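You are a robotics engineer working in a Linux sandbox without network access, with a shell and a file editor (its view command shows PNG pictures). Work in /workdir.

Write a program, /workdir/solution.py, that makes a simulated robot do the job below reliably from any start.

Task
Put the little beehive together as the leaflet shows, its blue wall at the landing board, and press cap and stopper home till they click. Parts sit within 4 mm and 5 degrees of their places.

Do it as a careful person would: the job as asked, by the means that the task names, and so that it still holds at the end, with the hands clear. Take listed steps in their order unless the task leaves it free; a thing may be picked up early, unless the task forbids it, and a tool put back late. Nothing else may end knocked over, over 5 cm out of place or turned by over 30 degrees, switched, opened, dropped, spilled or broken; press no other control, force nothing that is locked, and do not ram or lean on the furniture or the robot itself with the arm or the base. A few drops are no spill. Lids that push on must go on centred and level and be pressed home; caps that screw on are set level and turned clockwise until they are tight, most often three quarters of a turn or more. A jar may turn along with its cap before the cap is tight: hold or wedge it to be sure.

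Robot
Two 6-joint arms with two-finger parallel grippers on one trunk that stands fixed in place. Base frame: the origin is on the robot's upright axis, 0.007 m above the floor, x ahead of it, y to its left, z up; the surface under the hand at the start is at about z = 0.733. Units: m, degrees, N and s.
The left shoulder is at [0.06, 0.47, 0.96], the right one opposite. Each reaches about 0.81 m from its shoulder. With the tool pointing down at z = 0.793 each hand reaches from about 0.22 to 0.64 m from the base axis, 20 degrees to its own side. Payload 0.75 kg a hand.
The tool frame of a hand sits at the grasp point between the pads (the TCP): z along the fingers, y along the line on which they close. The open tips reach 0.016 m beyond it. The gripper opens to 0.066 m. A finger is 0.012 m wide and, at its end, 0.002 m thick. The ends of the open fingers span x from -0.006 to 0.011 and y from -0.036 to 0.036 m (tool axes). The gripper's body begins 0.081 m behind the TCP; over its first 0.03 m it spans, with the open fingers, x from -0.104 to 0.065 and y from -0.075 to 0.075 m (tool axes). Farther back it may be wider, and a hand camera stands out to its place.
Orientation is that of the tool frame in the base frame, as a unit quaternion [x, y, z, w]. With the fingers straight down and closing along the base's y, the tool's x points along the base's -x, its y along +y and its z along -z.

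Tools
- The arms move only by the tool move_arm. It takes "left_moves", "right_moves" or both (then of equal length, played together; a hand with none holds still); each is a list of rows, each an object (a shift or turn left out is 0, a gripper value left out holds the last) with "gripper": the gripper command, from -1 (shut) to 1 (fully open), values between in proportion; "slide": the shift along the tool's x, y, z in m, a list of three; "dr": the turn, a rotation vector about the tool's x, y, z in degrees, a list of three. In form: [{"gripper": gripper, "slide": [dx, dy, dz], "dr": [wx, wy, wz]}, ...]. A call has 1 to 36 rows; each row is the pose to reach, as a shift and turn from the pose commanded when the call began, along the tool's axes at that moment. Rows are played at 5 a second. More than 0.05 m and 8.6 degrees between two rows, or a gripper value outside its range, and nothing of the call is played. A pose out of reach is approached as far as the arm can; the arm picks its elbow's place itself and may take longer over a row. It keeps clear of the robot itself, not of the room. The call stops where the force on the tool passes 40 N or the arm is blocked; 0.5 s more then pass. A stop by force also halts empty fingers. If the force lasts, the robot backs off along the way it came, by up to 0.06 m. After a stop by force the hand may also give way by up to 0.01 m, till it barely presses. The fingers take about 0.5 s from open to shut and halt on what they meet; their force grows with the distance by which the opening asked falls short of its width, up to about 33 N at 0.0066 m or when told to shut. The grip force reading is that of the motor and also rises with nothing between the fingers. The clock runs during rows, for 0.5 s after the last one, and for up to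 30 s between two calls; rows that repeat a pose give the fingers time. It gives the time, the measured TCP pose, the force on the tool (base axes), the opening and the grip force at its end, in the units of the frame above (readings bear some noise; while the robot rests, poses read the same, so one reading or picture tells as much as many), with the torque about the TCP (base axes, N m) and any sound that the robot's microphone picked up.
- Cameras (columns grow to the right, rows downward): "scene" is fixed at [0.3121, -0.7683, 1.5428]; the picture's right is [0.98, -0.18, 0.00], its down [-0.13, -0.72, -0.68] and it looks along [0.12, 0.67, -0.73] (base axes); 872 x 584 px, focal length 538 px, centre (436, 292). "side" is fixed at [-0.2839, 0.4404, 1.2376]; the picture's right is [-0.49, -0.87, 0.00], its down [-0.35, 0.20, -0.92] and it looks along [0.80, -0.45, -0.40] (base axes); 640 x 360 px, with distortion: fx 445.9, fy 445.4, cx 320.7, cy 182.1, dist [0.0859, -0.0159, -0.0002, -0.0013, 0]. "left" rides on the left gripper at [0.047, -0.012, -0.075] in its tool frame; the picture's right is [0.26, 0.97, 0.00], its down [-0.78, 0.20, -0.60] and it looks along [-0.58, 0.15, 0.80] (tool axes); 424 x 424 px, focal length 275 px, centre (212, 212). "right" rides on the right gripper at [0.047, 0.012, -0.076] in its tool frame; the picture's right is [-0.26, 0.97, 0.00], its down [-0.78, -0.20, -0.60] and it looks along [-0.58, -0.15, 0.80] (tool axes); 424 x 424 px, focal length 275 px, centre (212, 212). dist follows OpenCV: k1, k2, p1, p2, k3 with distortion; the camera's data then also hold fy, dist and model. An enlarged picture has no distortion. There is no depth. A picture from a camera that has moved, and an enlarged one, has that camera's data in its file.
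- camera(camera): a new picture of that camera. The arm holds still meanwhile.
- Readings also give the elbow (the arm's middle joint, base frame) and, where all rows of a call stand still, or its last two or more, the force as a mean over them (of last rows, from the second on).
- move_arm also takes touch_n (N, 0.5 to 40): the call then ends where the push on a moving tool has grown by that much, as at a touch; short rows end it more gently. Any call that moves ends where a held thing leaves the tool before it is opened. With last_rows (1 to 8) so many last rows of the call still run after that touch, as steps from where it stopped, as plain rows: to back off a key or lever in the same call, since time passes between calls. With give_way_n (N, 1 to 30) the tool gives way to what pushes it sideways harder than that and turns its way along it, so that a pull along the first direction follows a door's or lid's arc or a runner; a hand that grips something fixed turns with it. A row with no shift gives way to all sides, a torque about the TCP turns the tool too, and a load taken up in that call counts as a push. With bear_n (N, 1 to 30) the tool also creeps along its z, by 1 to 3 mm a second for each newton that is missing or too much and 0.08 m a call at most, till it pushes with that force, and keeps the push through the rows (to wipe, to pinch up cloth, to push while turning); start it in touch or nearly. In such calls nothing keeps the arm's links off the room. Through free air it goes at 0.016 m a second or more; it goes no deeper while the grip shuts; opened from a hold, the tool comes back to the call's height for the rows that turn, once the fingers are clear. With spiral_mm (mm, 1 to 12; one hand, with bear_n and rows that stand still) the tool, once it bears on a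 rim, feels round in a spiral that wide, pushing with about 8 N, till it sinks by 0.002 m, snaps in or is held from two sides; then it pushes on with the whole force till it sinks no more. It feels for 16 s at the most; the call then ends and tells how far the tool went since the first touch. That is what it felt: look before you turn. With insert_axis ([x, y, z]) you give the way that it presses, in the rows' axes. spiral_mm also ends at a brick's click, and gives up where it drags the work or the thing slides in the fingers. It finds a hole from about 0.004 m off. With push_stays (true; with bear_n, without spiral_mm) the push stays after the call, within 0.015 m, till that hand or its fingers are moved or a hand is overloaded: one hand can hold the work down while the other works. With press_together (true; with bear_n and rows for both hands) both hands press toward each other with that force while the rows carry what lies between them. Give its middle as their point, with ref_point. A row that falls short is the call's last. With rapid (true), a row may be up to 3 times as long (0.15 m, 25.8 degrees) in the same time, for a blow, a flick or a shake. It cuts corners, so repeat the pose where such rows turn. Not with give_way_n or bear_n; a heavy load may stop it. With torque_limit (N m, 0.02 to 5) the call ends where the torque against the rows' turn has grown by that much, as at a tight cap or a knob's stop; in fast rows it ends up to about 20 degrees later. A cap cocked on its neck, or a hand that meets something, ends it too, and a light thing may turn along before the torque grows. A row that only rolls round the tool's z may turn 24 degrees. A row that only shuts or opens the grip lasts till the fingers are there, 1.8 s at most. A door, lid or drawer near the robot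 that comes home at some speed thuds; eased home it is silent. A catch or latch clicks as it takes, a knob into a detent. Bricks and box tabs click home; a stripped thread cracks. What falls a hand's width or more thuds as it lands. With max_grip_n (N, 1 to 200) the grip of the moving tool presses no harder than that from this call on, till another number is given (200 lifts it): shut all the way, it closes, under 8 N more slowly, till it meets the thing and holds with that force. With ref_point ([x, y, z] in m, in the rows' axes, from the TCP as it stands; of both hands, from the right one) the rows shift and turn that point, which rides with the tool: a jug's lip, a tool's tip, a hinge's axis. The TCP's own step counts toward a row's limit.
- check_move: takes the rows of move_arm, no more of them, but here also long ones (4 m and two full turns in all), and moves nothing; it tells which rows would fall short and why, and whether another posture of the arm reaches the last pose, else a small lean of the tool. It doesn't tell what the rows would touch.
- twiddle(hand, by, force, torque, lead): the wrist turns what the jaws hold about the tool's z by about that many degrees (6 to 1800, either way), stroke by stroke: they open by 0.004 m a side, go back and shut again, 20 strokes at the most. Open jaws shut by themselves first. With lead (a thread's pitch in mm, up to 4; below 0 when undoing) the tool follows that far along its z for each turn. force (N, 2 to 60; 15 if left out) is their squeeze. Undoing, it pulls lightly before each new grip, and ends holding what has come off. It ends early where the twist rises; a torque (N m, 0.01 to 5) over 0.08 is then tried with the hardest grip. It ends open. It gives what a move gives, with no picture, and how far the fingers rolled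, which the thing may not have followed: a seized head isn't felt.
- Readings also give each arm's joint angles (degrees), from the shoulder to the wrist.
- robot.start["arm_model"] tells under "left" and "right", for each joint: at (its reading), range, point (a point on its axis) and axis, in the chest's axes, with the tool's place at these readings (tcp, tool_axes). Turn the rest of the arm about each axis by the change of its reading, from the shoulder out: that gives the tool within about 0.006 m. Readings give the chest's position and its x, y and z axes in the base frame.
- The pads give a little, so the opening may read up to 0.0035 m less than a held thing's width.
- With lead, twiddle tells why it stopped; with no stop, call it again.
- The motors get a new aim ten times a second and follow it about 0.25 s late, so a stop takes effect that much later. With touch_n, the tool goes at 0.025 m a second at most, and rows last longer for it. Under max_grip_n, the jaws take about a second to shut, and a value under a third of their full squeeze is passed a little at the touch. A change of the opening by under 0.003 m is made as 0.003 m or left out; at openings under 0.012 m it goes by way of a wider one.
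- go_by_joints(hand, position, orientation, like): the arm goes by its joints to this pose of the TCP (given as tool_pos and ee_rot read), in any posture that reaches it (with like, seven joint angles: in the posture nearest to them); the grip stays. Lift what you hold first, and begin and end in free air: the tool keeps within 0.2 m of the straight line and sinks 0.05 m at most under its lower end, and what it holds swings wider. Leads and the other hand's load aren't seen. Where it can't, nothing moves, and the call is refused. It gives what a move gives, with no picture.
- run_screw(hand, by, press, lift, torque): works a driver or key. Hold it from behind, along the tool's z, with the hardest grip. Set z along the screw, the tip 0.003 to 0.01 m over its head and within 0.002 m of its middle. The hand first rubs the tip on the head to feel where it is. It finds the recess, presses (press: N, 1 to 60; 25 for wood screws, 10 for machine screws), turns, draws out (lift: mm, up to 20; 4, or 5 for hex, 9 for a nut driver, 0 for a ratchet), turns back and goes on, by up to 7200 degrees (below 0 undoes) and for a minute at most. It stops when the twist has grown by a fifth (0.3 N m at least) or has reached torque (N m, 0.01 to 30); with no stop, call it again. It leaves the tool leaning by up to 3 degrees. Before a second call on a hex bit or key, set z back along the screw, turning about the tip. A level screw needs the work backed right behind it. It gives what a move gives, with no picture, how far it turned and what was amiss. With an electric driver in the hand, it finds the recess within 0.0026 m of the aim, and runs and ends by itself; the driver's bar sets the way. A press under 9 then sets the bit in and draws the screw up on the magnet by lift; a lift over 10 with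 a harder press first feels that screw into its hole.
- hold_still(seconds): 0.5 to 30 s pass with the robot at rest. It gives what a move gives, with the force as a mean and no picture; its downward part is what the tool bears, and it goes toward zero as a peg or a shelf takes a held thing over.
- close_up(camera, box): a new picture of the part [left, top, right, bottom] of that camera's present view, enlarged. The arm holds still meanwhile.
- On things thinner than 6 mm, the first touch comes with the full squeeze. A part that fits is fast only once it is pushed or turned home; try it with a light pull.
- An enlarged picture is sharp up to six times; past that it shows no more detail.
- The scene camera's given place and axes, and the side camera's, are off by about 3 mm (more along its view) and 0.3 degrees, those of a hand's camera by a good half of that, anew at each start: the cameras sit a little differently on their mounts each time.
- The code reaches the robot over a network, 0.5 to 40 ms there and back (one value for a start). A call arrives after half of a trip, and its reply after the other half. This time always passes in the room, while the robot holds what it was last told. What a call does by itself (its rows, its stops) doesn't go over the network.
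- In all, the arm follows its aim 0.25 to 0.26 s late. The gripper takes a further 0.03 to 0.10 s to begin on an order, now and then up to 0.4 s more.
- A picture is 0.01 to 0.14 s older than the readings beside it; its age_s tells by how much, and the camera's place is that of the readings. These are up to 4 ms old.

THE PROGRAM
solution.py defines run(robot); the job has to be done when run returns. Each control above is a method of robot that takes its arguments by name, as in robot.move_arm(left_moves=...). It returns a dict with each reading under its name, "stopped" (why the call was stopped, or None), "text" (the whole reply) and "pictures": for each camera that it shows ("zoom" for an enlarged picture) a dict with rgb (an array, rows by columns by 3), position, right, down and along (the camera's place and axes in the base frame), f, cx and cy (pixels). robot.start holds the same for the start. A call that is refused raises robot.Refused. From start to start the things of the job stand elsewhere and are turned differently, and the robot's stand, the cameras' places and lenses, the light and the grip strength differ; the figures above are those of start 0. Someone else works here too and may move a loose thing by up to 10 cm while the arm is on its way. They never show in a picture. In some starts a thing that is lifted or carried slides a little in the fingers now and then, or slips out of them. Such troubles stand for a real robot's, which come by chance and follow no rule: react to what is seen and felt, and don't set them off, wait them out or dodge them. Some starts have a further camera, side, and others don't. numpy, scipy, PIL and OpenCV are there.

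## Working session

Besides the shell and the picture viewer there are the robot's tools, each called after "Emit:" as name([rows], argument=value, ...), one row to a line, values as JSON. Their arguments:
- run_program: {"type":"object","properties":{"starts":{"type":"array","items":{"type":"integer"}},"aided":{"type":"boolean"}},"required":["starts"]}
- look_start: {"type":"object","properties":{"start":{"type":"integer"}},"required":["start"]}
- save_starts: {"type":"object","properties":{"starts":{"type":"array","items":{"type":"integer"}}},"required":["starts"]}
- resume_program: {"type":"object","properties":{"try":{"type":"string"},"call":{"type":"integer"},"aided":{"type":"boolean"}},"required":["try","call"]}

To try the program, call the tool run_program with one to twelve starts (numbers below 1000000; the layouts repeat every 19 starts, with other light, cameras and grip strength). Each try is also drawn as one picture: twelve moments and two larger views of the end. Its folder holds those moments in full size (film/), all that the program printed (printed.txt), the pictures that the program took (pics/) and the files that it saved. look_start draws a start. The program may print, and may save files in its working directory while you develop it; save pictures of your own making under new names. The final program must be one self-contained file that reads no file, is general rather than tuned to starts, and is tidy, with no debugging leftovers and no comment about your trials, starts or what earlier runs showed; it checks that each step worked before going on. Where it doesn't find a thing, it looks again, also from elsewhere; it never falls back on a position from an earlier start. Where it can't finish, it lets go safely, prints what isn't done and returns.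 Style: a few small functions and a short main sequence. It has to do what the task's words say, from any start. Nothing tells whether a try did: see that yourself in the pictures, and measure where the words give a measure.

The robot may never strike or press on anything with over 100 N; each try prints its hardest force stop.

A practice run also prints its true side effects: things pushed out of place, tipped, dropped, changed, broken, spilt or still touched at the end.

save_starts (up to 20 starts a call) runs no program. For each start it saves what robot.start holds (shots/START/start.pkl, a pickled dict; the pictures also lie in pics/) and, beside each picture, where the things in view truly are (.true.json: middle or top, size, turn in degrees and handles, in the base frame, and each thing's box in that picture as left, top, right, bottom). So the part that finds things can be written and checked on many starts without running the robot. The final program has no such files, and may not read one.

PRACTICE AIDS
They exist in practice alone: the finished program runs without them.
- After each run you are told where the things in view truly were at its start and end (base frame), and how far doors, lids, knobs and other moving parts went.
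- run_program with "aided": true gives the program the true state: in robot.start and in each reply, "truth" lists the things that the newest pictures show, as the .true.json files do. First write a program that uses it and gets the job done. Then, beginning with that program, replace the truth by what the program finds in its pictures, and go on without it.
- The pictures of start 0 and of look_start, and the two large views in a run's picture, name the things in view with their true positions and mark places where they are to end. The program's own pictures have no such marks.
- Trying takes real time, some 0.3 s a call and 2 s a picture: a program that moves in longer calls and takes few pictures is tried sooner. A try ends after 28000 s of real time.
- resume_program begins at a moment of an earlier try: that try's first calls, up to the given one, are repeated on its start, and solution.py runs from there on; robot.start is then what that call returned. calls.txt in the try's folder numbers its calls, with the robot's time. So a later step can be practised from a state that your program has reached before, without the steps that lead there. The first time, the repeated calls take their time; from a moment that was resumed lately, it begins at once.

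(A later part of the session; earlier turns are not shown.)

Emit:
run_program(starts=[185,186,187,188,189,190,191])

```text
start 185: the program ran to its end; ended at 436 s after 528 calls; force stops 1, the hardest at 40 N; side effects: none; picture: runs/064_start185/film.png
truly, at the start (base frame, m): hive floor middle [0.691, -0.15, 0.806], turned 179.0 degrees; blue front wall middle [0.732, 0.138, 0.797], turned -89.0 degrees; white back wall middle [0.782, 0.139, 0.797], turned -89.0 degrees; end wall middle [0.686, 0.138, 0.797], turned -89.0 degrees; end wall middle [0.645, 0.137, 0.797], turned -89.0 degrees; yellow entrance slide middle [0.575, -0.33, 0.742], turned 131.0 degrees; green vent slide middle [0.509, -0.107, 0.748], turned -100.0 degrees; comb frame middle [0.55, 0.292, 0.787], turned -102.0 degrees; comb frame middle [0.542, 0.249, 0.787], turned -102.0 degrees; comb frame middle [0.533, 0.206, 0.787], turned -102.0 degrees; comb frame middle [0.524, 0.163, 0.787], turned -102.0 degrees; black feeder middle [0.515, 0.117, 0.787], turned -102.0 degrees; sugar slab middle [0.506, 0.072, 0.783], turned -102.0 degrees; crown board middle [0.492, -0.545, 0.75], turned 98.0 degrees; queen cage middle [0.498, -0.199, 0.774], turned 1.0 degrees; hive roof middle [0.718, -0.456, 0.773], turned -96.0 degrees
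truly, at the end (base frame, m): hive floor middle [0.691, -0.15, 0.806], turned 179.0 degrees; blue front wall middle [0.732, 0.138, 0.797], turned -89.0 degrees; white back wall middle [0.782, 0.139, 0.797], turned -89.0 degrees; end wall middle [0.686, 0.138, 0.797], turned -89.0 degrees; end wall middle [0.645, 0.137, 0.797], turned -89.0 degrees; yellow entrance slide middle [0.558, -0.38, 0.742], turned -126.0 degrees; green vent slide middle [0.509, -0.107, 0.748], turned -100.0 degrees; comb frame middle [0.55, 0.292, 0.787], turned -102.0 degrees; comb frame middle [0.542, 0.249, 0.787], turned -102.0 degrees; comb frame middle [0.533, 0.206, 0.787], turned -102.0 degrees; comb frame middle [0.524, 0.163, 0.787], turned -102.0 degrees; black feeder middle [0.515, 0.117, 0.787], turned -102.0 degrees; sugar slab middle [0.506, 0.072, 0.783], turned -102.0 degrees; crown board middle [0.492, -0.545, 0.75], turned 98.0 degrees; queen cage middle [0.529, -0.009, 0.774], turned 106.0 degrees; hive roof middle [0.667, -0.646, 0.773], turned -99.0 degrees
the roof is not where it was
the roof is not where it was
the roof is not where it was
the roof is not where it was
the roof is not where it was
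the roof is not where it was
the roof is not where it was
the roof is not where it was
stopped in row 8 (right hand): the force on the tool passed its limit at 40 N (the reading
stopped in row 13 (right hand): the held thing left the tool; the commanded pose is now th
the yellow slide has shifted in the fingers
the yellow slide has shifted in the fingers
missing ['white wall', 'blue wall', 'end wall']

start 186: the program ran to its end; ended at 1392 s after 1638 calls; force stops 0; side effects: none; picture: runs/064_start186/film.png
truly, at the start (base frame, m): hive floor middle [0.597, -0.163, 0.814], turned -105.0 degrees; blue front wall middle [0.692, 0.097, 0.805], turned -120.0 degrees; white back wall middle [0.736, 0.073, 0.805], turned -120.0 degrees; end wall middle [0.652, 0.12, 0.805], turned -120.0 degrees; end wall middle [0.616, 0.141, 0.805], turned -120.0 degrees; yellow entrance slide middle [0.357, -0.018, 0.75], turned -57.0 degrees; green vent slide middle [0.544, -0.397, 0.75], turned 89.0 degrees; comb frame middle [0.514, 0.255, 0.795], turned -104.0 degrees; comb frame middle [0.503, 0.212, 0.795], turned -104.0 degrees; comb frame middle [0.493, 0.169, 0.795], turned -104.0 degrees; comb frame middle [0.482, 0.127, 0.795], turned -104.0 degrees; black feeder middle [0.471, 0.081, 0.795], turned -104.0 degrees; sugar slab middle [0.46, 0.036, 0.79], turned -104.0 degrees; crown board middle [0.335, -0.457, 0.758], turned -103.0 degrees; queen cage middle [0.612, -0.338, 0.781], turned -74.0 degrees; hive roof middle [0.557, -0.559, 0.78], turned -14.0 degrees
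truly, at the end (base frame, m): hive floor middle [0.459, -0.244, 0.814], turned -111.0 degrees; blue front wall middle [0.412, -0.227, 0.829], turned -111.0 degrees; white back wall middle [0.53, -0.271, 0.829], turned 69.0 degrees; end wall middle [0.506, -0.154, 0.829], turned -21.0 degrees; end wall middle [0.436, -0.343, 0.829], turned 159.0 degrees; yellow entrance slide middle [0.399, -0.222, 0.816], turned -111.0 degrees; green vent slide middle [0.544, -0.275, 0.816], turned 69.0 degrees; comb frame middle [0.495, -0.183, 0.829], turned 69.0 degrees; comb frame middle [0.459, -0.282, 0.829], turned -110.0 degrees; comb frame middle [0.483, -0.216, 0.829], turned -110.0 degrees; comb frame middle [0.47, -0.249, 0.829], turned -111.0 degrees; black feeder middle [0.448, -0.314, 0.829], turned -110.0 degrees; sugar slab middle [0.447, -0.314, 0.828], turned -111.0 degrees; crown board middle [0.472, -0.249, 0.883], turned -111.0 degrees; queen cage middle [0.479, -0.232, 0.859], turned -169.0 degrees; hive roof middle [0.472, -0.249, 0.903], turned 69.0 degrees
stopped in row 6 (left hand): the held thing left the tool; the commanded pose is now the 
missing []

start 187: the program ran to its end; ended at 1237 s after 1402 calls; force stops 0; side effects: none; picture: runs/064_start187/film.png
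truly, at the start (base frame, m): hive floor middle [0.546, -0.136, 0.801], turned -78.0 degrees; blue front wall middle [0.542, 0.175, 0.792], turned -86.0 degrees; white back wall middle [0.591, 0.179, 0.792], turned -86.0 degrees; end wall middle [0.496, 0.172, 0.792], turned -86.0 degrees; end wall middle [0.454, 0.168, 0.792], turned -86.0 degrees; yellow entrance slide middle [0.383, -0.053, 0.736], turned 112.0 degrees; green vent slide middle [0.395, -0.186, 0.736], turned 39.0 degrees; comb frame middle [0.355, 0.314, 0.782], turned -99.0 degrees; comb frame middle [0.348, 0.271, 0.782], turned -99.0 degrees; comb frame middle [0.341, 0.227, 0.782], turned -99.0 degrees; comb frame middle [0.334, 0.184, 0.782], turned -99.0 degrees; black feeder middle [0.326, 0.138, 0.782], turned -99.0 degrees; sugar slab middle [0.319, 0.092, 0.777], turned -99.0 degrees; crown board middle [0.29, -0.416, 0.745], turned -82.0 degrees; queen cage middle [0.384, 0.026, 0.768], turned -8.0 degrees; hive roof middle [0.496, -0.447, 0.767], turned -82.0 degrees
truly, at the end (base frame, m): hive floor middle [0.428, -0.17, 0.801], turned -114.0 degrees; blue front wall middle [0.383, -0.15, 0.816], turned -114.0 degrees; white back wall middle [0.499, -0.201, 0.816], turned 66.0 degrees; end wall middle [0.481, -0.083, 0.816], turned -24.0 degrees; end wall middle [0.4, -0.269, 0.816], turned -24.0 degrees; yellow entrance slide middle [0.37, -0.144, 0.803], turned -114.0 degrees; green vent slide middle [0.512, -0.206, 0.803], turned 66.0 degrees; comb frame middle [0.468, -0.111, 0.816], turned -114.0 degrees; comb frame middle [0.428, -0.207, 0.816], turned -114.0 degrees; comb frame middle [0.454, -0.142, 0.816], turned -114.0 degrees; comb frame middle [0.442, -0.175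, 0.816], turned -114.0 degrees; black feeder middle [0.412, -0.238, 0.816], turned -114.0 degrees; sugar slab middle [0.412, -0.238, 0.815], turned 66.0 degrees; crown board middle [0.44, -0.175, 0.87], turned -114.0 degrees; queen cage middle [0.448, -0.16, 0.846], turned 14.0 degrees; hive roof middle [0.44, -0.177, 0.89], turned 66.0 degrees
the stopper has shifted in the fingers
missing []

start 188: the program ran to its end; ended at 1207 s after 1420 calls; force stops 0; side effects: none; picture: runs/064_start188/film.png
truly, at the start (base frame, m): hive floor middle [0.521, -0.114, 0.802], turned 96.0 degrees; blue front wall middle [0.535, 0.193, 0.793], turned -106.0 degrees; white back wall middle [0.583, 0.179, 0.793], turned -106.0 degrees; end wall middle [0.491, 0.206, 0.793], turned -106.0 degrees; end wall middle [0.451, 0.218, 0.793], turned -106.0 degrees; yellow entrance slide middle [0.276, 0.047, 0.738], turned 98.0 degrees; green vent slide middle [0.389, -0.161, 0.738], turned 15.0 degrees; comb frame middle [0.302, 0.338, 0.783], turned -90.0 degrees; comb frame middle [0.302, 0.294, 0.783], turned -90.0 degrees; comb frame middle [0.303, 0.25, 0.783], turned -90.0 degrees; comb frame middle [0.303, 0.206, 0.783], turned -90.0 degrees; black feeder middle [0.303, 0.159, 0.783], turned -90.0 degrees; sugar slab middle [0.303, 0.113, 0.779], turned -90.0 degrees; crown board middle [0.423, -0.419, 0.746], turned -92.0 degrees; queen cage middle [0.316, -0.167, 0.776], turned -87.0 degrees; hive roof middle [0.633, -0.423, 0.769], turned -177.0 degrees
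truly, at the end (base frame, m): hive floor middle [0.443, -0.198, 0.802], turned 89.0 degrees; blue front wall middle [0.493, -0.199, 0.817], turned 89.0 degrees; white back wall middle [0.366, -0.198, 0.817], turned -91.0 degrees; end wall middle [0.428, -0.299, 0.817], turned -1.0 degrees; end wall middle [0.43, -0.098, 0.817], turned 179.0 degrees; yellow entrance slide middle [0.507, -0.2, 0.805], turned 89.0 degrees; green vent slide middle [0.352, -0.198, 0.805], turned -91.0 degrees; comb frame middle [0.43, -0.198, 0.817], turned -91.0 degrees; comb frame middle [0.429, -0.233, 0.817], turned 89.0 degrees; comb frame middle [0.431, -0.163, 0.817], turned 89.0 degrees; comb frame middle [0.429, -0.268, 0.817], turned 89.0 degrees; black feeder middle [0.432, -0.129, 0.817], turned -91.0 degrees; sugar slab middle [0.431, -0.13, 0.817], turned -91.0 degrees; crown board middle [0.43, -0.198, 0.871], turned 89.0 degrees; queen cage middle [0.43, -0.215, 0.848], turned 78.0 degrees; hive roof middle [0.429, -0.198, 0.892], turned -91.0 degrees
missing []

start 189: the program ran to its end; ended at 1263 s after 1527 calls; force stops 0; side effects: none; picture: runs/064_start189/film.png
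truly, at the start (base frame, m): hive floor middle [0.564, -0.025, 0.804], turned -80.0 degrees; blue front wall middle [0.567, 0.308, 0.795], turned -70.0 degrees; white back wall middle [0.614, 0.326, 0.795], turned -70.0 degrees; end wall middle [0.524, 0.292, 0.795], turned -70.0 degrees; end wall middle [0.485, 0.278, 0.795], turned -70.0 degrees; yellow entrance slide middle [0.315, 0.067, 0.755], turned 30.0 degrees; green vent slide middle [0.383, 0.103, 0.74], turned 43.0 degrees; comb frame middle [0.323, 0.398, 0.785], turned -80.0 degrees; comb frame middle [0.33, 0.355, 0.785], turned -80.0 degrees; comb frame middle [0.337, 0.311, 0.785], turned -80.0 degrees; comb frame middle [0.345, 0.268, 0.785], turned -80.0 degrees; black feeder middle [0.353, 0.221, 0.785], turned -80.0 degrees; sugar slab middle [0.36, 0.176, 0.78], turned -80.0 degrees; crown board middle [0.433, -0.343, 0.748], turned -68.0 degrees; queen cage middle [0.314, 0.011, 0.771], turned -132.0 degrees; hive roof middle [0.707, -0.38, 0.77], turned -103.0 degrees
truly, at the end (base frame, m): hive floor middle [0.482, -0.27, 0.804], turned -134.0 degrees; blue front wall middle [0.446, -0.236, 0.819], turned -134.0 degrees; white back wall middle [0.537, -0.323, 0.819], turned 46.0 degrees; end wall middle [0.561, -0.206, 0.819], turned 136.0 degrees; end wall middle [0.421, -0.352, 0.819], turned -44.0 degrees; yellow entrance slide middle [0.436, -0.226, 0.806], turned -134.0 degrees; green vent slide middle [0.548, -0.333, 0.806], turned 46.0 degrees; comb frame middle [0.491, -0.279, 0.819], turned -134.0 degrees; comb frame middle [0.516, -0.254, 0.819], turned -134.0 degrees; comb frame middle [0.468, -0.304, 0.819], turned 46.0 degrees; comb frame middle [0.54, -0.228, 0.819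], turned -134.0 degrees; black feeder middle [0.443, -0.33, 0.819], turned 46.0 degrees; sugar slab middle [0.443, -0.332, 0.818], turned -134.0 degrees; crown board middle [0.491, -0.28, 0.873], turned -134.0 degrees; queen cage middle [0.502, -0.268, 0.849], turned 143.0 degrees; hive roof middle [0.493, -0.279, 0.893], turned -134.0 degrees
the crown board has shifted in the fingers
missing []

start 190: the program ran to its end; ended at 1346 s after 1571 calls; force stops 1, the hardest at 46 N; side effects: mh frame3 is still touched; picture: runs/064_start190/film.png
truly, at the start (base frame, m): hive floor middle [0.588, -0.032, 0.805], turned -81.0 degrees; blue front wall middle [0.584, 0.265, 0.796], turned -83.0 degrees; white back wall middle [0.634, 0.272, 0.796], turned -83.0 degrees; end wall middle [0.539, 0.26, 0.796], turned -83.0 degrees; end wall middle [0.497, 0.254, 0.796], turned -83.0 degrees; yellow entrance slide middle [0.432, -0.069, 0.757], turned -85.0 degrees; green vent slide middle [0.382, -0.2, 0.741], turned 178.0 degrees; comb frame middle [0.338, 0.377, 0.786], turned -81.0 degrees; comb frame middle [0.345, 0.333, 0.786], turned -81.0 degrees; comb frame middle [0.352, 0.29, 0.786], turned -81.0 degrees; comb frame middle [0.359, 0.247, 0.786], turned -81.0 degrees; black feeder middle [0.366, 0.2, 0.786], turned -81.0 degrees; sugar slab middle [0.373, 0.155, 0.782], turned -81.0 degrees; crown board middle [0.467, -0.388, 0.749], turned -95.0 degrees; queen cage middle [0.439, 0.104, 0.773], turned 11.0 degrees; hive roof middle [0.695, -0.36, 0.772], turned -91.0 degrees
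truly, at the end (base frame, m): hive floor middle [0.503, -0.291, 0.805], turned -118.0 degrees; blue front wall middle [0.459, -0.267, 0.82], turned -118.0 degrees; white back wall middle [0.57, -0.327, 0.82], turned 62.0 degrees; end wall middle [0.563, -0.209, 0.82], turned 152.0 degrees; end wall middle [0.467, -0.387, 0.82], turned -28.0 degrees; yellow entrance slide middle [0.446, -0.26, 0.808], turned -118.0 degrees; green vent slide middle [0.583, -0.334, 0.808], turned 62.0 degrees; comb frame middle [0.338, 0.377, 0.786], turned -81.0 degrees; comb frame middle [0.345, 0.333, 0.786], turned -81.0 degrees; comb frame middle [0.352, 0.29, 0.786], turned -81.0 degrees; comb frame middle [0.47, -0.637, 1.086], turned 69.0 degrees; black feeder middle [0.482, -0.358, 0.82], turned -119.0 degrees; sugar slab middle [0.484, -0.357, 0.82], turned 61.0 degrees; crown board middle [0.513, -0.569, 0.749], turned -80.0 degrees; queen cage middle [0.439, 0.104, 0.773], turned 11.0 degrees; hive roof middle [0.683, -0.531, 0.772], turned -88.0 degrees
stopped in row 6 (right hand): the held thing left the tool; the commanded pose is now the
stopped in row 8 (right hand): the force on the tool passed its limit at 46 N (the reading
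the frame has shifted in the fingers
the frame has shifted in the fingers
the frame has shifted in the fingers
the frame is not where it was
the frame is not where it was
the frame is not where it was
the frame is not where it was
the frame has shifted in the fingers
the frame has shifted in the fingers
the frame has shifted in the fingers
the frame has shifted in the fingers
the frame has shifted in the fingers
the frame has shifted in the fingers
the frame is not where it was
the frame is not where it was
the frame has shifted in the fingers
the frame is not where it was
the frame is not where it was
the frame has shifted in the fingers
the frame is not where it was
the frame has shifted in the fingers
the frame has shifted in the fingers
the frame has shifted in the fingers
the frame has shifted in the fingers
missing ['frame', 'frame', 'frame']

start 191: the program ran to its end; ended at 1297 s after 1587 calls; force stops 0; side effects: none; picture: runs/064_start191/film.png
truly, at the start (base frame, m): hive floor middle [0.597, 0.237, 0.802], turned -86.0 degrees; blue front wall middle [0.569, 0.512, 0.793], turned -70.0 degrees; white back wall middle [0.616, 0.529, 0.793], turned -70.0 degrees; end wall middle [0.526, 0.496, 0.793], turned -70.0 degrees; end wall middle [0.487, 0.482, 0.793], turned -70.0 degrees; yellow entrance slide middle [0.383, -0.024, 0.738], turned 63.0 degrees; green vent slide middle [0.479, 0.088, 0.738], turned -163.0 degrees; comb frame middle [0.299, 0.531, 0.783], turned -70.0 degrees; comb frame middle [0.314, 0.49, 0.783], turned -70.0 degrees; comb frame middle [0.329, 0.449, 0.783], turned -70.0 degrees; comb frame middle [0.345, 0.407, 0.783], turned -70.0 degrees; black feeder middle [0.361, 0.363, 0.783],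 turned -70.0 degrees; sugar slab middle [0.377, 0.32, 0.779], turned -70.0 degrees; crown board middle [0.471, -0.195, 0.746], turned -97.0 degrees; queen cage middle [0.457, 0.179, 0.77], turned 165.0 degrees; hive roof middle [0.646, -0.07, 0.769], turned -77.0 degrees
truly, at the end (base frame, m): hive floor middle [0.485, 0.207, 0.802], turned -71.0 degrees; blue front wall middle [0.439, 0.191, 0.817], turned -71.0 degrees; white back wall middle [0.558, 0.231, 0.817], turned 109.0 degrees; end wall middle [0.466, 0.308, 0.817], turned 19.0 degrees; end wall middle [0.531, 0.116, 0.817], turned 19.0 degrees; yellow entrance slide middle [0.425, 0.186, 0.805], turned -71.0 degrees; green vent slide middle [0.572, 0.236, 0.805], turned 109.0 degrees; comb frame middle [0.499, 0.212, 0.817], turned -71.0 degrees; comb frame middle [0.487, 0.245, 0.817], turned 109.0 degrees; comb frame middle [0.511, 0.178, 0.817], turned -71.0 degrees; comb frame middle [0.476, 0.277, 0.817], turned -71.0 degrees; black feeder middle [0.521, 0.144, 0.817], turned -71.0 degrees; sugar slab middle [0.522, 0.144, 0.817], turned -71.0 degrees; crown board middle [0.497, 0.212, 0.871], turned -71.0 degrees; queen cage middle [0.491, 0.229, 0.848], turned 53.0 degrees; hive roof middle [0.498, 0.211, 0.892], turned -71.0 degrees
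the stopper does not go in
the stopper has shifted in the fingers
missing []
```

```bash
cd /workdir && grep -vE "settle|^\[[0-9]+ [0-9]+\] find" runs/064_start185/log.txt | awk '/FILL 0/{f=1} f' | cut -c1-200 | head -70
```

```text
[78 112] SNAP FILL 0 white wall call 78 clock 58.2
[78 122]    drag plan wall rack merit 18.5 from 155.3 [ -4.5 -47.3  31.8] 7 of 7 try 2 5924 []
[78 128]    drag plan floor merit 32.3 from 989.1 [-142.  -152.1   68.1] 22 of 22 try 0 57922 ['roof', 'yellow slide', 'cage', 'stopper', 'cap']
[78 128] SET_ASIDE roof
[78 132]    drag plan roof merit 5.2 from 46.7 [ -48.4 -128.    -3.4] 10 of 10 try 0 51687 []
[78 132] PINCH right roof lean -20 at [-28.   -1.9  55.7] z [ 0.  -0.3 -0.9] y [ 0.  -0.9  0.3] 21.2 q [-0.4 60.3 41.5 -2.1 58.3 96. ]
[84 144] look roof 0.45/1134 moved [ 0.8 -0.  -0.   0.   0.  -0. ] left [ 0.2 -1.5  0.6  0.1  0.   0.1] right [-0.8 -0.4  0.8 -0.1  0.  -0. ] 5 views all 0.44 cpu 0.6
[89 148] look roof 0.39/1027 moved [-0.3  0.1 -0.2  0.   0.  -0.1] left [-0.1 -0.6  0.5  0.1  0.   0. ] 4 views all 0.41 cpu 0.4
[96 155]    hauled [-1.3 -2.  -0. ] read [12.8  0.5 -0.1] gap 19.3 short [ 0.1  0.1 -2.9 -0.2 -0.   0.6]
[101 159] look roof 0.32/855 moved [-23.6 -45.5   0.8   0.    0.   -3.8] right [ 0.6  0.7 -0.6  0.1 -0.1 -0.1] 4 views all 0.41 cpu 1.0
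[104 161] look roof 0.27/820 moved [ 0.1  0.1  0.1  0.   0.  -0.1] 3 views all 0.39 cpu 0.4
[104 161]    stage [-27.6 -44.   -2.5] went [-23.5 -45.5  -3.9] footing 0.12 crept [ 1.9 -0.3  2.4]
[105 165]    hauled [-0.2 -2.4 -0. ] read [5.1 1.6 4.3] gap 18.7 short [ 0.4  0.9  1.9 -0.1 -0.4  0.6]
[110 168] look roof 0.37/791 moved [ -3.6 -43.5  -0.6   0.    0.   -0.9] right [-0.6 -0.4  0.5  0.1  0.   0.1] 4 views all 0.45 cpu 0.9
[113 171] look roof 0.35/786 moved [-0.2  0.  -0.1  0.   0.   0.2] 3 views all 0.43 cpu 0.4
[113 171]    stage [ -4.3 -43.2   0.3] went [ -3.8 -43.5  -0.8] footing 0.12 crept [ 0.7 -0.5  1.1]
[114 174]    hauled [-1.1 -2.1 -0. ] read [17.3 -1.7 -0.5] gap 17.8 short [ 1.4  1.6  0.4 -0.1  0.2  0.1]
[119 178] look roof 0.41/762 moved [-20.5 -40.4  -0.2   0.    0.   -2. ] 4 views all 0.47 cpu 0.9
[122 180] look roof 0.36/768 moved [-0.  0. -0.  0.  0. -0.] 3 views all 0.45 cpu 0.4
[122 180]    stage [-20.3 -39.4  -1.4] went [-20.5 -40.4  -2. ] footing 0.12 crept [ 0.1 -0.6  1. ]
[128 184] look roof 0.48/873 moved [-1.6  0.8 -0.4  0.   0.  -0.3] right [-0.5 -0.4 -0.6 -0.1 -0.   0. ] 4 views all 0.51 cpu 0.7
[131 186] look roof 0.42/851 moved [ 0.1 -0.1 -0.1  0.   0.  -0. ] 3 views all 0.48 cpu 0.4
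[131 186]    DRAGGED [-0.5 -0.6 -0.7  0.   0.  -3.7]
[131 186] SET_ASIDE stopper
[133 188] look stopper 0.53/147 moved [-0.  -0.1  0.   0.   0.  -2. ] 2 views all 0.49 cpu 0.2
[133 189] PINCH right stopper lean 0 at [ 0.  0. 11.] z [ 0.  0. -1.] y [0. 1. 0.] 25.0 q [ 11.1  33.2 102.4  -0.   44.4  16.1]
[138 194] look stopper 0.47/324 moved [-0.  -0.1 -0.1  0.   0.   0.1] 4 views all 0.40 cpu 0.4
[141 195] look roof 0.13/843 moved [ 3.6 -0.7  0.2  0.   0.   1.6] 3 views all 0.31 cpu 0.4
[141 195] PRINT the roof is not where it was
[141 195] RECOVER
[147 203] look floor 0.43/844 moved [-0.1 -0.2 -0.1  0.   0.   0.1] 4 views all 0.42 cpu 0.6
[147 203] SNAP FILL 0 white wall call 147 clock 114.7
[147 205]    drag plan wall rack merit 19.3 from 157.4 [ -4.4 -46.2  31.5] 7 of 7 try 3 5329 []
[147 208]    drag plan floor merit 28.4 from 992.3 [-163.1 -166.3   -2.3] 22 of 22 try 0 55133 ['yellow slide', 'cage', 'stopper', 'cap']
[147 209] SET_ASIDE cage
[150 214] look cage 0.52/300 moved [-1.   0.5  0.5  0.   0.   0.3] 3 views all 0.48 cpu 0.4
[150 214] PINCH right cage lean 0 at [ 0.  0. 57.] z [ 0.  0. -1.] y [-1.  0.  0.] 26.2 q [31.9 43.2 72.  -0.  64.8 16. ]
[155 219] look cage 0.53/367 moved [-0.1 -0.   0.1  0.   0.   0.3] 4 views all 0.50 cpu 0.5
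[160 223] look cage 0.53/374 moved [-0.  -0.1  0.   0.   0.  -0. ] 4 views all 0.51 cpu 0.5
[162 224] SEIZE right gap 24.4
[167 228] look cage 0.45/345 moved [-0.1  0.3  0.1  0.6  0.1  0. ] 4 views all 0.49 cpu 0.5
[172 231] look cage 0.46/347 moved [ 0.1  0.  -0.3 -0.   0.1  0. ] 4 views all 0.49 cpu 0.5
[180 238] look cage 0.53/381 moved [1.2 1.5 0.5 0.  0.  0.1] 4 views all 0.50 cpu 0.5
[180 238] SET_ASIDE yellow slide
[182 240] look yellow slide 0.54/321 moved [-0.1  0.1 -0.1  0.2  0.1 -0.1] 2 views all 0.50 cpu 0.3
[184 242] look roof 0.20/735 moved [-0.5 -1.7 -0.3  0.   0.   0.1] 2 views all 0.33 cpu 0.3
[184 243] PINCH right yellow slide lean 0 at [ 0.  -1.5 40. ] z [-0.  -1.  -0.3] y [ 1. -0. -0.] 44.0 q [ 16.4  52.4  63.9  -2.2  65.5 -23.9]
[189 248] look yellow slide 0.53/696 moved [-0.  -0.  -0.1  0.4 -0.1 -0.1] 4 views all 0.50 cpu 0.4
[191 250] look roof 0.18/719 moved [ 0.2  0.7 -0.2  0.   0.   0. ] 2 views all 0.35 cpu 0.3
[191 250] PRINT the roof is not where it was
[191 250] RECOVER
[197 257] look floor 0.42/821 moved [ 0.1  0.2 -0.1  0.   0.  -0. ] 4 views all 0.42 cpu 0.6
[197 257] SNAP FILL 0 white wall call 197 clock 154.8
[197 259]    drag plan wall rack merit 17.0 from 157.3 [ -6.3 -54.6  36.3] 8 of 8 try 1 6398 []
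[197 262]    drag plan floor merit 29.8 from 996.6 [-163.  -159.3   -0.8] 21 of 21 try 0 55726 ['yellow slide', 'cage', 'stopper', 'cap']
[197 262] SET_ASIDE cage
[200 267] look cage 0.54/350 moved [-0.1  0.3  0.   0.   0.  -0. ] 3 views all 0.48 cpu 0.4
[200 268] PINCH right cage lean 0 at [ 0.  0. 57.] z [ 0.5  0.  -0.9] y [0. 1. 0.] 26.2 q [ 45.8  51.8  60.9 -29.6  77.6 114.2]
[205 273] look cage 0.53/426 moved [-0.2 -0.5  0.2  0.   0.   0.3] right [-0.4  1.1 -0.   0.1  0.3  0.1] 4 views all 0.45 cpu 0.5
[210 276] look cage 0.55/361 moved [ 0.  -0.2  0.   0.   0.   0. ] 4 views all 0.47 cpu 0.5
[215 280] SEIZE right gap 24.4
[220 283] look cage 0.51/336 moved [-1.5 -0.9  0.3 -0.6  1.4 -0.8] 4 views all 0.47 cpu 0.5
[225 292] look cage 0.48/321 moved [ 0.3 -1.2 -0.7 -0.3 -0.3 -0.2] left [ 0.   0.5  0.2 -0.   0.   0. ] right [ 0.2 -0.9 -0.8 -0.1 -0.1  0. ] 4 views all 0.49 cpu 0.6
[233 299] look cage 0.55/365 moved [ 2.2  2.8  0.2  0.   0.  -0.1] 4 views all 0.50 cpu 0.6
[233 299] SET_ASIDE stopper
[235 301] look stopper 0.51/145 moved [ 0.4 -0.1  0.   0.   0.  -2.5] 2 views all 0.49 cpu 0.2
[235 301] PINCH right stopper lean 0 at [ 0.  0. 11.] z [ 0.  0. -1.] y [1. 0. 0.] 25.0 q [ 10.6  32.7 103.4   0.   43.9 108.2]
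[240 307] look stopper 0.47/326 moved [-0.   0.1 -0.   0.   0.  -2.8] 4 views all 0.47 cpu 0.4
[245 310] look stopper 0.47/320 moved [ 0.1 -0.  -0.   0.   0.   0. ] 4 views all 0.46 cpu 0.3
[247 311] look roof 0.17/702 moved [-0.1  0.3  0.   0.   0.  -0.1] 2 views all 0.34 cpu 0.3
```

View /workdir/runs/064_start185/film.png

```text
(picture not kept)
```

```bash
cd /workdir && cat src/h_finding.py
```

```text
# ---------------------------------------------------------------- finding things

LIKELY, CERTAIN = 0.13, 0.24  # how well edges and colours must agree with a thing
QUARTER_TURNS = Rotation.create_group("O").as_matrix()


def lying(shape):
    """The attitudes in which a shape can rest on a table, each with its middle over the origin."""
    hull, found = Solid(shape.corners / MM, "mat"), []
    for *normal, distance in hull.planes:
        T = pose((0, 0, -distance), Rotation.align_vectors([-UP], [normal])[0].as_matrix())
        T = pose(-apply(T, shape.middle) * [1, 1, 0]) @ T
        corners = apply(T, hull.corners)
        foot = cv2.convexHull(np.float32(corners[corners[:, 2] < 0.05 * MM, :2] / MM))
        steadiness = cv2.pointPolygonTest(foot, (0, 0), True) * MM / apply(T, shape.middle)[2]
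        found.append((steadiness, T))
    kept = []
    for steadiness, T in sorted(found, key=lambda item: -item[0]):
        if steadiness > 0.03 and all(T[2, :3] @ other[2, :3] < 0.6 for other in kept):
            kept.append(T)
    return kept


def merged(bodies):
    """One shape for a group of bodies, in the frame of the first."""
    return Shape([Solid(apply(inv(bodies[0].T) @ body.T, solid.corners) / MM, solid.paint)
                  for body in bodies for solid in body.shape.solids])


def unexplained(view, pixels, known):
    """The paints at a grid of pixels, and which of them show a known body or lie beyond the picture."""
    paints = view.paints(pixels)
    _, owner, paint, _ = trace(view, pixels.reshape(-1, 2), known)
    fits = paints.reshape(len(paint), -1)[np.arange(len(paint)), paint] > 0.2
    return paints, (fits & (owner >= 0)).reshape(pixels.shape[:2]) | ~view.shows(pixels)


def guesses(view, shape, attitudes, level, known, count=5):
    """Poses on the table at which the colours in a view suit the shape, with their scores."""
    height = level + np.mean([apply(T, shape.middle)[2] for T in attitudes])
    pitch = min(shape.radius / 4, 12 * MM)
    ground = np.moveaxis(np.mgrid[0.15:1.0:pitch, -0.95:0.95:pitch, height:height + 1:2][..., 0], 0, -1)
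    pixels, depth = view.project(ground)
    paints, taken = unexplained(view, pixels, known)
    paints[taken] = 0
    sizes = np.zeros(len(PAINTS))
    for solid, (_, half) in zip(shape.solids, shape.blocks):
        sizes[PAINTS.index(solid.paint)] += np.sort(half)[1:].prod()
    blur = lambda image, k: cv2.GaussianBlur(image, (0, 0), k * shape.radius / pitch)
    presence = np.exp(np.log(blur(paints, 0.4) + 0.01) @ sizes / sizes.sum()) * np.minimum(blur(paints[..., 0], 1), 0.25)
    found = []
    for _ in range(count):
        cell = np.unravel_index(presence.argmax(), presence.shape)
        if presence[cell] < 0.005:
            break
        presence[np.linalg.norm(ground - ground[cell], axis=2) < shape.radius * 0.9] = 0
        lattice = pixels[cell] + np.mgrid[-24:25, -24:25].T * view.f * shape.radius / depth[cell] / 13
        patch, taken = unexplained(view, lattice, known)
        patch[..., 0] = 0.6 * patch[..., 0] + 0.4 * (1 - patch[..., sizes.argmax()])
        patch[taken] = [0.7] + [0.25] * (len(PAINTS) - 1)
        for attitude, yaw in itertools.product(attitudes, range(0, 360, 15 if shape.radius > 0.03 else 90)):
            T = pose((*ground[cell][:2], level)) @ turn("z", yaw) @ attitude
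            _, owner, paint, _ = trace(view, lattice[9:-9, 9:-9].reshape(-1, 2), [Body("guess", shape, T)])
            inside, paint = np.float32(owner == 0).reshape(31, 31), paint.reshape(31, 31)
            ring = cv2.dilate(inside, np.ones((5, 5))) - inside
            weight = inside / (inside.sum() + 1) * 0.6 + ring / (ring.sum() + 1) * 0.4
            scores = sum(cv2.matchTemplate(patch[..., k], weight * (paint == k), cv2.TM_CCORR) for k in np.unique(paint))
            ray = view.rays(lattice[15:, 15:][np.unravel_index(scores.argmax(), scores.shape)])
            spot = view.T[:3, 3] + ray * (height - view.T[2, 3]) / ray[2]
            found.append((scores.max(), pose(spot - ground[cell]) @ T))
    return found


@functools.cache
def skin(shape):
    """Points spread over the outside of a shape, with their outward directions scaled by area, and their paints."""
    rows = []
    for R in QUARTER_TURNS[np.unique(QUARTER_TURNS[:, :, 2].round(), axis=0, return_index=True)[1]]:
        half = np.abs((shape.high - shape.middle) @ R[:, :2])
        pixels = np.array(list(itertools.product(*(np.linspace(-h, h, 2 * int(9 * h / shape.radius) + 3)[1::2] for h in half))))
        view = View(dict(zip(("right", "down", "along"), R.T), position=shape.middle - 5 * R[:, 2], rgb=np.eye(3)[None], f=5, cx=0.5, cy=0.5))
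        depth, owner, paint, _ = trace(view, pixels, [Body("model", shape, np.eye(4))])
        outward = np.tile(-R[:, 2] * half.prod() / len(pixels), (len(pixels), 1))
        rows.append(np.c_[view.T[:3, 3] + view.rays(pixels) * depth[:, None], outward, paint][owner == 0])
    points, outward, paint = np.split(np.float32(np.vstack(rows)), (3, 6), 1)
    outward /= np.sqrt(0.1 + (paint == paint.T).mean(1, keepdims=True))  # small features count for more
    return points, 4 * outward / np.abs(outward).sum(), np.int32(paint[:, 0])


def centred(shape, middles, rotations):
    """Poses that put a shape's middle at these points."""
    poses = np.tile(np.eye(4), (len(middles), 1, 1))
    poses[:, :3, :3], poses[:, :3, 3] = rotations, middles - rotations @ shape.middle
    return poses


class Tumble:
    """What the colours in some views tell about a part that may have come to rest in any attitude."""

    def __init__(self, bench, views, body):
        self.bench, self.body, self.maps = bench, body, []
        for view in views:
            pixels = np.mgrid[:view.size[0]:3, :view.size[1]:3].T
            paints, flat = np.log(view.paints(pixels) + 0.06).reshape(-1, len(PAINTS)), pixels.reshape(-1, 2)
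            depth, owner, paint, _ = trace(view, flat, [bench.table, *bench.bodies])
            known = paints[np.arange(len(paint)), paint]
            known[(owner <= 0) & (bench.mat_room()[cells(view.T[:3, 3] + view.rays(flat) * depth[:, None])] < 0)] /= 8
            self.maps.append((view, depth, paints - known[:, None]))

    def sightings(self, points):
        """For each view: whether nothing known hides the points, their pixels, and by how much each paint suits a pixel better."""
        for view, depths, gains in self.maps:
            pixels, depth = view.project(points)
            index = np.int32(np.clip(pixels + 1, 0, view.size - 1) / 3) @ [1, (view.size[0] + 2) // 3]
            yield view, view.shows(pixels) & (depth < depths[index] + 4 * MM), index, gains

    def score(self, poses):
        """How much the part explains in each pose, less what it sinks into things or hangs in the air."""
        points, outward, paint = skin(self.body.shape)
        balls, faces = placed(poses, np.pad(points, ((0, 0), (0, 1)))), outward @ np.swapaxes(poses[:, :3, :3], 1, 2)
        racks = [body for body in self.bench.bodies if body.name in STANDS[1:]]
        gap, pocket = room(balls, self.bench.obstacles(*racks)) / MM, room(balls, racks) / MM
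        total = -0.06 * np.maximum(-np.minimum(gap + 2, pocket + 14), 0) - 0.02 * np.maximum(np.minimum(gap, pocket) - 4, 0)
        total -= 2 * np.linalg.norm(balls[:, :, :2].mean(1) - self.body.middle[:2], axis=1)
        for view, seen, index, gains in self.sightings(balls[..., :3]):
            area = np.maximum(faces @ unit(view.T[:3, 3] - balls[:, 0, :3])[..., None], 0)[..., 0]
            total += (area * seen * gains[index, paint]).sum(1) / len(self.maps)
        return total

    def guesses(self, count=5):
        """The best poses that random steps lead to from where the part's colours show."""
        shape, random = self.body.shape, self.bench.random
        places = random.uniform((0.15, -0.9, 0), (0.9, 0.9, 0.17), (300000, 3)) + self.bench.table.T[:3, 3]
        hints = sum(seen * gains[:, np.setdiff1d(skin(shape)[2], 0)].max(1)[index] for _, seen, index, gains in self.sightings(places))
        places = places[np.argsort(3 * np.linalg.norm((places - self.body.middle)[:, :2], axis=1) - hints)[:300]]
        places = np.vstack([places, places * UP + (self.body.middle + random.normal(0, 0.02, places.shape)) * [1, 1, 0]])
        poses = centred(shape, np.repeat(places, 3, 0), Rotation.random(1800, random).as_matrix())
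        for reach, kept in zip(np.geomspace(0.7, 0.08, 16), np.geomspace(500, 40, 16)):
            tries = 3600 // len(poses)
            old = np.repeat(poses, tries, 0)
            steps = random.normal(size=(len(old), 6)) * reach * (np.arange(len(old)) % tries / tries)[:, None]
            new = centred(shape, old[:, :3] @ np.r_[shape.middle, 1] + steps[:, :3] * shape.radius / 2,
                          Rotation.from_rotvec(steps[:, 3:]).as_matrix() @ old[:, :3, :3])
            scores = self.score(new).reshape(-1, tries)
            poses = new[np.arange(len(poses)) * tries + scores.argmax(1)][np.argsort(-scores.max(1))[:int(kept)]]
        found = []
        for T, corners in zip(poses, placed(poses, np.pad(around(shape.corners, 0), ((0, 0), (0, 1))))):
            if all(np.linalg.norm(corners[:, None] - other, axis=2).min(1).max() > 0.25 * shape.radius for _, other in found):
                found.append((T, corners))
        return [T for T, _ in found[:count]]


def lookalikes(shape, same):
    """The quarter and half turns after which a shape is the very same, or else those after which it fills about the same space."""
    size = shape.high - shape.low
    pivot = pose(np.where(size > size.min(), shape.middle, shape.centre))
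    turns = [pivot @ pose(rotation=R) @ inv(pivot) for R in QUARTER_TURNS if np.allclose(np.abs(R) @ size, size, 0.3)]
    change = lambda T: np.linalg.norm(apply(T, shape.corners)[:, None] - shape.corners, axis=2).min(1).max()
    return [T for T in turns if (change(T) < 0.5 * MM) == same]


def agreement(view, bodies, others):
    """How well the colours agree where the bodies should show, and the share of them that shows."""
    corners = view.project(np.vstack([body.corners for body in bodies]))[0]
    lattice = corners.min(0) + np.mgrid[0:1:32j, 0:1:32j].T * np.ptp(corners, axis=0)
    pixels = lattice.reshape(-1, 2)
    depth, owner, paint, _ = trace(view, pixels, bodies)
    shown = (owner >= 0) & (owner < len(bodies)) & view.shows(pixels) & (depth < trace(view, pixels, others)[0] + 2 * MM)
    fits = view.paints(lattice).reshape(len(pixels), -1)[shown, paint[shown]]
    return np.minimum(fits * 3, 1).sum() / (shown.sum() + 3), min(shown.mean() / 0.55, 1)


def attitudes_of(name, fallen):
    """How a thing may stand, lie or lean when it is laid out, or when it may have fallen."""
    shape = SHAPES[name]
    if "slide" in name:
        return [*lying(shape)[:4 if fallen else 2], shift(z=19) @ turn("x", 53) @ pose(-shape.middle)]
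    return lying(shape) if fallen and name not in STANDS else [pose(-shape.middle * [1, 1, 0])]


def free_slots(bench, name):
    """The empty seats in racks, holder and hive that a part of this kind may be in, each with what it belongs to."""
    slots = [(rack, seat) for rack, stock in (*STOCK.items(), *SLOTS.items()) for kind, seat in stock if kind == name]
    slots += [("floor", seat) for place in LEAFLET if place.name == name and place.base for seat in place.seats[:1]]
    return [(base, seat) for rack, seat in slots for base in bench.named(rack)
            if all(apart(other.T, base.T @ seat)[0] > 15 for other in bench.named(name))]


class Search:
    """The search for a group of bodies, with the wide and the enlarged pictures that it has used so far."""

    def __init__(self, bench, group, fallen):
        self.bench, self.group, self.body, self.shape = bench, group, group[0], merged(group)
        self.attitudes, self.last = attitudes_of(self.body.name, fallen), [self.body.T] * fallen
        self.merit, self.views, self.zooms = 0.0, [], []

    def pictures_of(self, trial, owner):
        """The enlarged pictures, from different outlooks, that show the bodies best."""
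        middle, view = apply(trial[0].T, self.shape.middle), self.views[-1]
        near = {wide: zoom for spot, wide, zoom in self.zooms if np.linalg.norm(spot - middle) < 0.5 * self.shape.radius}
        worth = lambda picture: np.prod(agreement(picture, trial, self.bench.bodies))
        if view not in near and worth(view) > 0.08:
            near[view] = self.bench.shoot(owner, around(middle, 0.85 * self.shape.radius / MM))
            self.zooms.append((middle, view, near[view]))
        return sorted(near.values(), key=worth)[-3:]

    def trial(self, T, owner, tilt=0):
        """Fits the bodies from a guessed pose; gives how well they then agree, their pose and how much of them was seen."""
        trial, known = [Body(body.name, body.shape, T @ inv(self.body.T) @ body.T) for body in self.group], self.bench.bodies
        tilt, doubt = tilt or 4 * (T[2, 2] < 0.999 or "slide" in self.body.name), self.bench.level_doubt
        play = Play(trial, spread((7, 7, doubt if tilt or len(self.views) == 1 else 1), (tilt, tilt, 6)), apply(T, self.shape.middle))
        if T is not self.body.T and tilt < 5:
            fit(self.views[-1:], trial, [play], known, (12, 9), 3)
        zooms = self.pictures_of(trial, owner)
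        if not zooms:
            return 0.0, T, 0.0
        lenses = [Play([zoom], spread(1.5, 0)) for zoom in zooms]
        support = fit(zooms, trial, [play, *lenses], known, (24, 10, 5)).values()
        (colour, shown), overall = [np.transpose([agreement(view, trial, known) for view in views]) + 1e-6
                                    for views in (zooms, self.views)]
        for lens in lenses:
            lens.set(np.zeros(3))
        merit = sum(share * n for share, n in support) / (sum(n for _, n in support) + 5) * np.tanh(2 * shown.sum())
        merit *= np.average(colour, weights=shown) ** 2 * min(np.average(overall[0], weights=overall[1]) / 0.6, 1) ** 2
        sunk = trial[0].corners[:, 2].min() - apply(T, self.body.shape.corners)[:, 2].min()
        return merit * np.exp(-(sunk / (3.4 * doubt * MM)) ** 4) * (1.6 if self.base_at(trial[0].T) else 1), trial[0].T, shown.sum()

    def base_at(self, T):
        """The rack, holder or hive in whose slot the part sits at this pose, if any."""
        slots = free_slots(self.bench, self.body.name)
        return next((base for base, seat in slots if np.less(apart(T, base.T @ seat), (8, 14)).all()), None)

    def with_tumbles(self, found, owner):
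        """Adds trials in any attitude, and weighs all trials by how much of the views they explain."""
        shape, last = self.body.shape, self.last[0]
        tumble = Tumble(self.bench, self.views[-5:], Body(self.body.name, shape, last))
        trial = lambda T, tilt: self.trial(min((T @ M for M in lookalikes(shape, True)), key=lambda T: apart(T, last)[1]), owner, tilt)

        def weighed(trials):
            scores = tumble.score(np.array([T for _, T, _ in trials]))
            weights = np.exp(2 * (scores - scores.max()) / max(scores.max(), 1)) * np.clip(scores.max() / 0.15, 0.01, 1)
            weights *= [1.1 - min(shape.radius, 0.07) * apart(T, last)[1] / 40 for _, T, _ in trials]
            return [(merit * weight, T, seen) for (merit, T, seen), weight in zip(trials, weights)]

        below = [base.T @ seat for base, seat in free_slots(self.bench, self.body.name)]
        below = [T @ shift(z=10) @ turn("yx"[shape.high[:2].argmin()], degrees) for T in below
                 for degrees in (-40, -24, -10, 10, 24, 40) if np.linalg.norm((T - last)[:2, 3]) < 20 * MM]
        found = found + [trial(T, 7) for T in (*tumble.guesses(), *below)]
        best = max(weighed(found), key=first)[1]
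        return weighed(found + [trial(best @ M, 5) for M in lookalikes(shape, False)])

    def go_on(self, owner, view):
        """Puts the bodies where they agree best with this view and the earlier ones; tells whether that is certain."""
        bench, body = self.bench, self.body
        self.views.append(view)
        ranked = guesses(view, self.shape, self.attitudes, bench.table.T[2, 3], bench.bodies)
        ranked = sorted((guess for guess in ranked if bench.on_table(apply(guess[1], self.shape.middle))), key=first)[::-1]
        starts = []
        for score, T in ranked:
            new = not any(np.less(apart(T, other), (25, 20)).all() for other in starts)
            if new and len(starts) < 7 and score > max(0.42, ranked[0][0] - 0.15):
                starts.append(T)
        starts = [body.T] * int(self.merit > 0) + self.last + starts
        found = [(0.0, body.T, 0.0), *(self.trial(T, owner) for T in starts)]
        found += [self.trial(base.T @ seat, owner, 4 * len(self.last)) for base, seat in free_slots(bench, body.name)]
        if starts and body.name == "floor":
            found.append(self.trial(max(found, key=first)[1] @ turn("z", 180), owner))
        if self.last and body.name not in STANDS and len(self.views) > 1:
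            found = self.with_tumbles(found, owner)
        self.merit, T, seen = max(found, key=first)
        body.base = self.base_at(T)
        move(self.group, T)
        return self.merit > CERTAIN and seen > 1.1


def level_table(bench):
    """Puts all that is known on one level table, and sets the fixed camera's lean by it."""
    grounds = [body for body in bench.bodies if not body.base]
    level = np.median([body.corners[:, 2].min() for body in grounds for _ in range(1 + int(body.shape.radius / 0.02))])
    for ground in grounds:
        ray = ground.middle - bench.lens.T[:3, 3]
        move(bench.group(ground), pose(ray * (level - ground.corners[:, 2].min()) / ray[2]) @ ground.T)
    views = [bench.shoot(bench, apply(ground.T, merged(bench.group(ground)).corners)) for ground in grounds]
    plays = [Play(bench.group(ground), spread((3, 3, 0), (0, 0, 0.5))) for ground in grounds]
    plays += [Play(bench.bodies, spread((0, 0, 3), 0)), Play([bench.lens, *views], spread(0, (0.25, 0.25, 0)))]
    fit(views, bench.bodies, plays, limits=(8, 8, 5))
    bench.table.T, bench.level_doubt = pose(grounds[0].corners.min(0) * UP), 3


def outlooks(bench):
    """The hands' cameras in turn, from several places high over the table."""
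    for arm in [arm for arm in bench.arms[::-1] if not arm.held]:
        inward = -np.sign(arm.shoulder[1])
        for waist, pitch, elbow, bend, roll in ((30, -5, 90, 95, 0), (50, 15, 65, 115, 35), (10, 22, 55, 105, -80)):
            travel(bench, arm, forward(arm.shoulder, np.array([inward * waist, pitch, elbow, 0, bend, inward * roll]) * DEG)[0], 66)
            yield arm
        park(bench, arm)


def look_for(bench, owner, searches):
    """Looks with one camera for the things that are lost or in doubt."""
    view = bench.glance(owner)
    bench.chart(view)
    for search in list(searches):
        bench.bodies = [body for body in bench.bodies if body not in search.group]
        if search.go_on(owner, view):
            searches.remove(search)
        if search.merit > LIKELY:
            bench.bodies += search.group


def outlooks_on(bench, points):
    """The hands' cameras in turn, each time from a place where it looks down on the next of these points."""
    for point in points:
        choices = []
        for arm in [arm for arm in bench.arms if not arm.held]:
            q = bench.random.uniform((-90, -15, 35, -60, 20, -150), (90, 65, 140, 60, 120, 150), (20000, 6)) * DEG
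            lenses = forward(arm.shoulder, q)[0] @ arm.mount
            ray, seen = point - lenses[:, :3, 3], unit((inv(lenses) @ np.r_[point, 1])[:, :3])
            cost = 2 * np.linalg.norm(seen - unit(np.array([0, -0.35, 1])), axis=1) + 3 * np.linalg.norm(ray + 0.28 * UP, axis=1)
            few = np.argsort(cost)[:40]
            few = few[bench.overhang(arm.balls(q[few])) < 20 * MM]
            choices += [(cost[k], arm, q[k]) for k in few[clearance(bench, arm, q[few]) > 45 * MM][:1]]
        for _, arm, q in sorted(choices, key=first)[:1]:
            travel(bench, arm, forward(arm.shoulder, q)[0], 66)
            yield arm
            park(bench, arm)


def find_lost(bench):
    """Searches for the things that are lost, first about where they were last, from as many places as it takes."""
    searches = [Search(bench, group, fallen=True) for group in bench.lost]
    spots = [group[0].middle * [1, 1, 0] + bench.table.T[:3, 3] + bench.random.normal(size=3) * [stray, stray, 0]
             for stray in (0, 0.1, 0.15) for group in bench.lost]
    owners = itertools.chain([bench], outlooks_on(bench, spots), outlooks(bench))
    while searches and (owner := next(owners, None)):
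        look_for(bench, owner, searches)
    bench.lost = [group for group in bench.lost if group[0] not in bench.bodies]


def take_stock(bench):
    """Checks that things are where they are thought to be, large ones first, and searches for those that are not."""
    for arm in bench.arms:
        park(bench, arm)
    things = sorted(bench.resting(*(place.part for place in LEAFLET)), key=lambda body: -body.shape.radius)
    support = bench.look(things[0], around([body.middle for body in things], 50)) if things else {}
    for body in things:
        if body in bench.bodies and support[body][0] < 0.2 and astray(bench.look(body, scale=4)[body]):
            bench.lose(body)
            if body.shape.radius > 0.1:
                look_for(bench, bench, [Search(bench, bench.lost[-1], fallen=True)])
    find_lost(bench)


def survey(bench):
    """Finds everything on the table."""
    bench.bodies, bench.lost = [], []
    for name in ("floor", "roof", "crown board", "wall rack", "frame rack", "holder", "feeder",
                 "yellow slide", "green slide", "cage", "stopper", "cap"):
        ground = Body(name, SHAPES[name], shift(x=450))
        bench.lost.append([ground, *(Body(kind, SHAPES[kind], ground.T @ seat, ground) for kind, seat in STOCK.get(name, ()))])
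    searches = [Search(bench, group, fallen=False) for group in bench.lost]
    for arm in bench.arms:
        park(bench, arm)
    look_for(bench, bench, searches)
    if bench.bodies:
        level_table(bench)
    for arm in outlooks(bench):
        look_for(bench, arm, searches)
    for arm in outlooks_on(bench, (search.body.middle for search in 2 * searches if search.merit < CERTAIN)):
        look_for(bench, arm, searches)
    bench.lost = [group for group in bench.lost if group[0] not in bench.bodies]
    for body in bench.bodies:
        bench.mat |= footprint(body.shape, [body.T])
```

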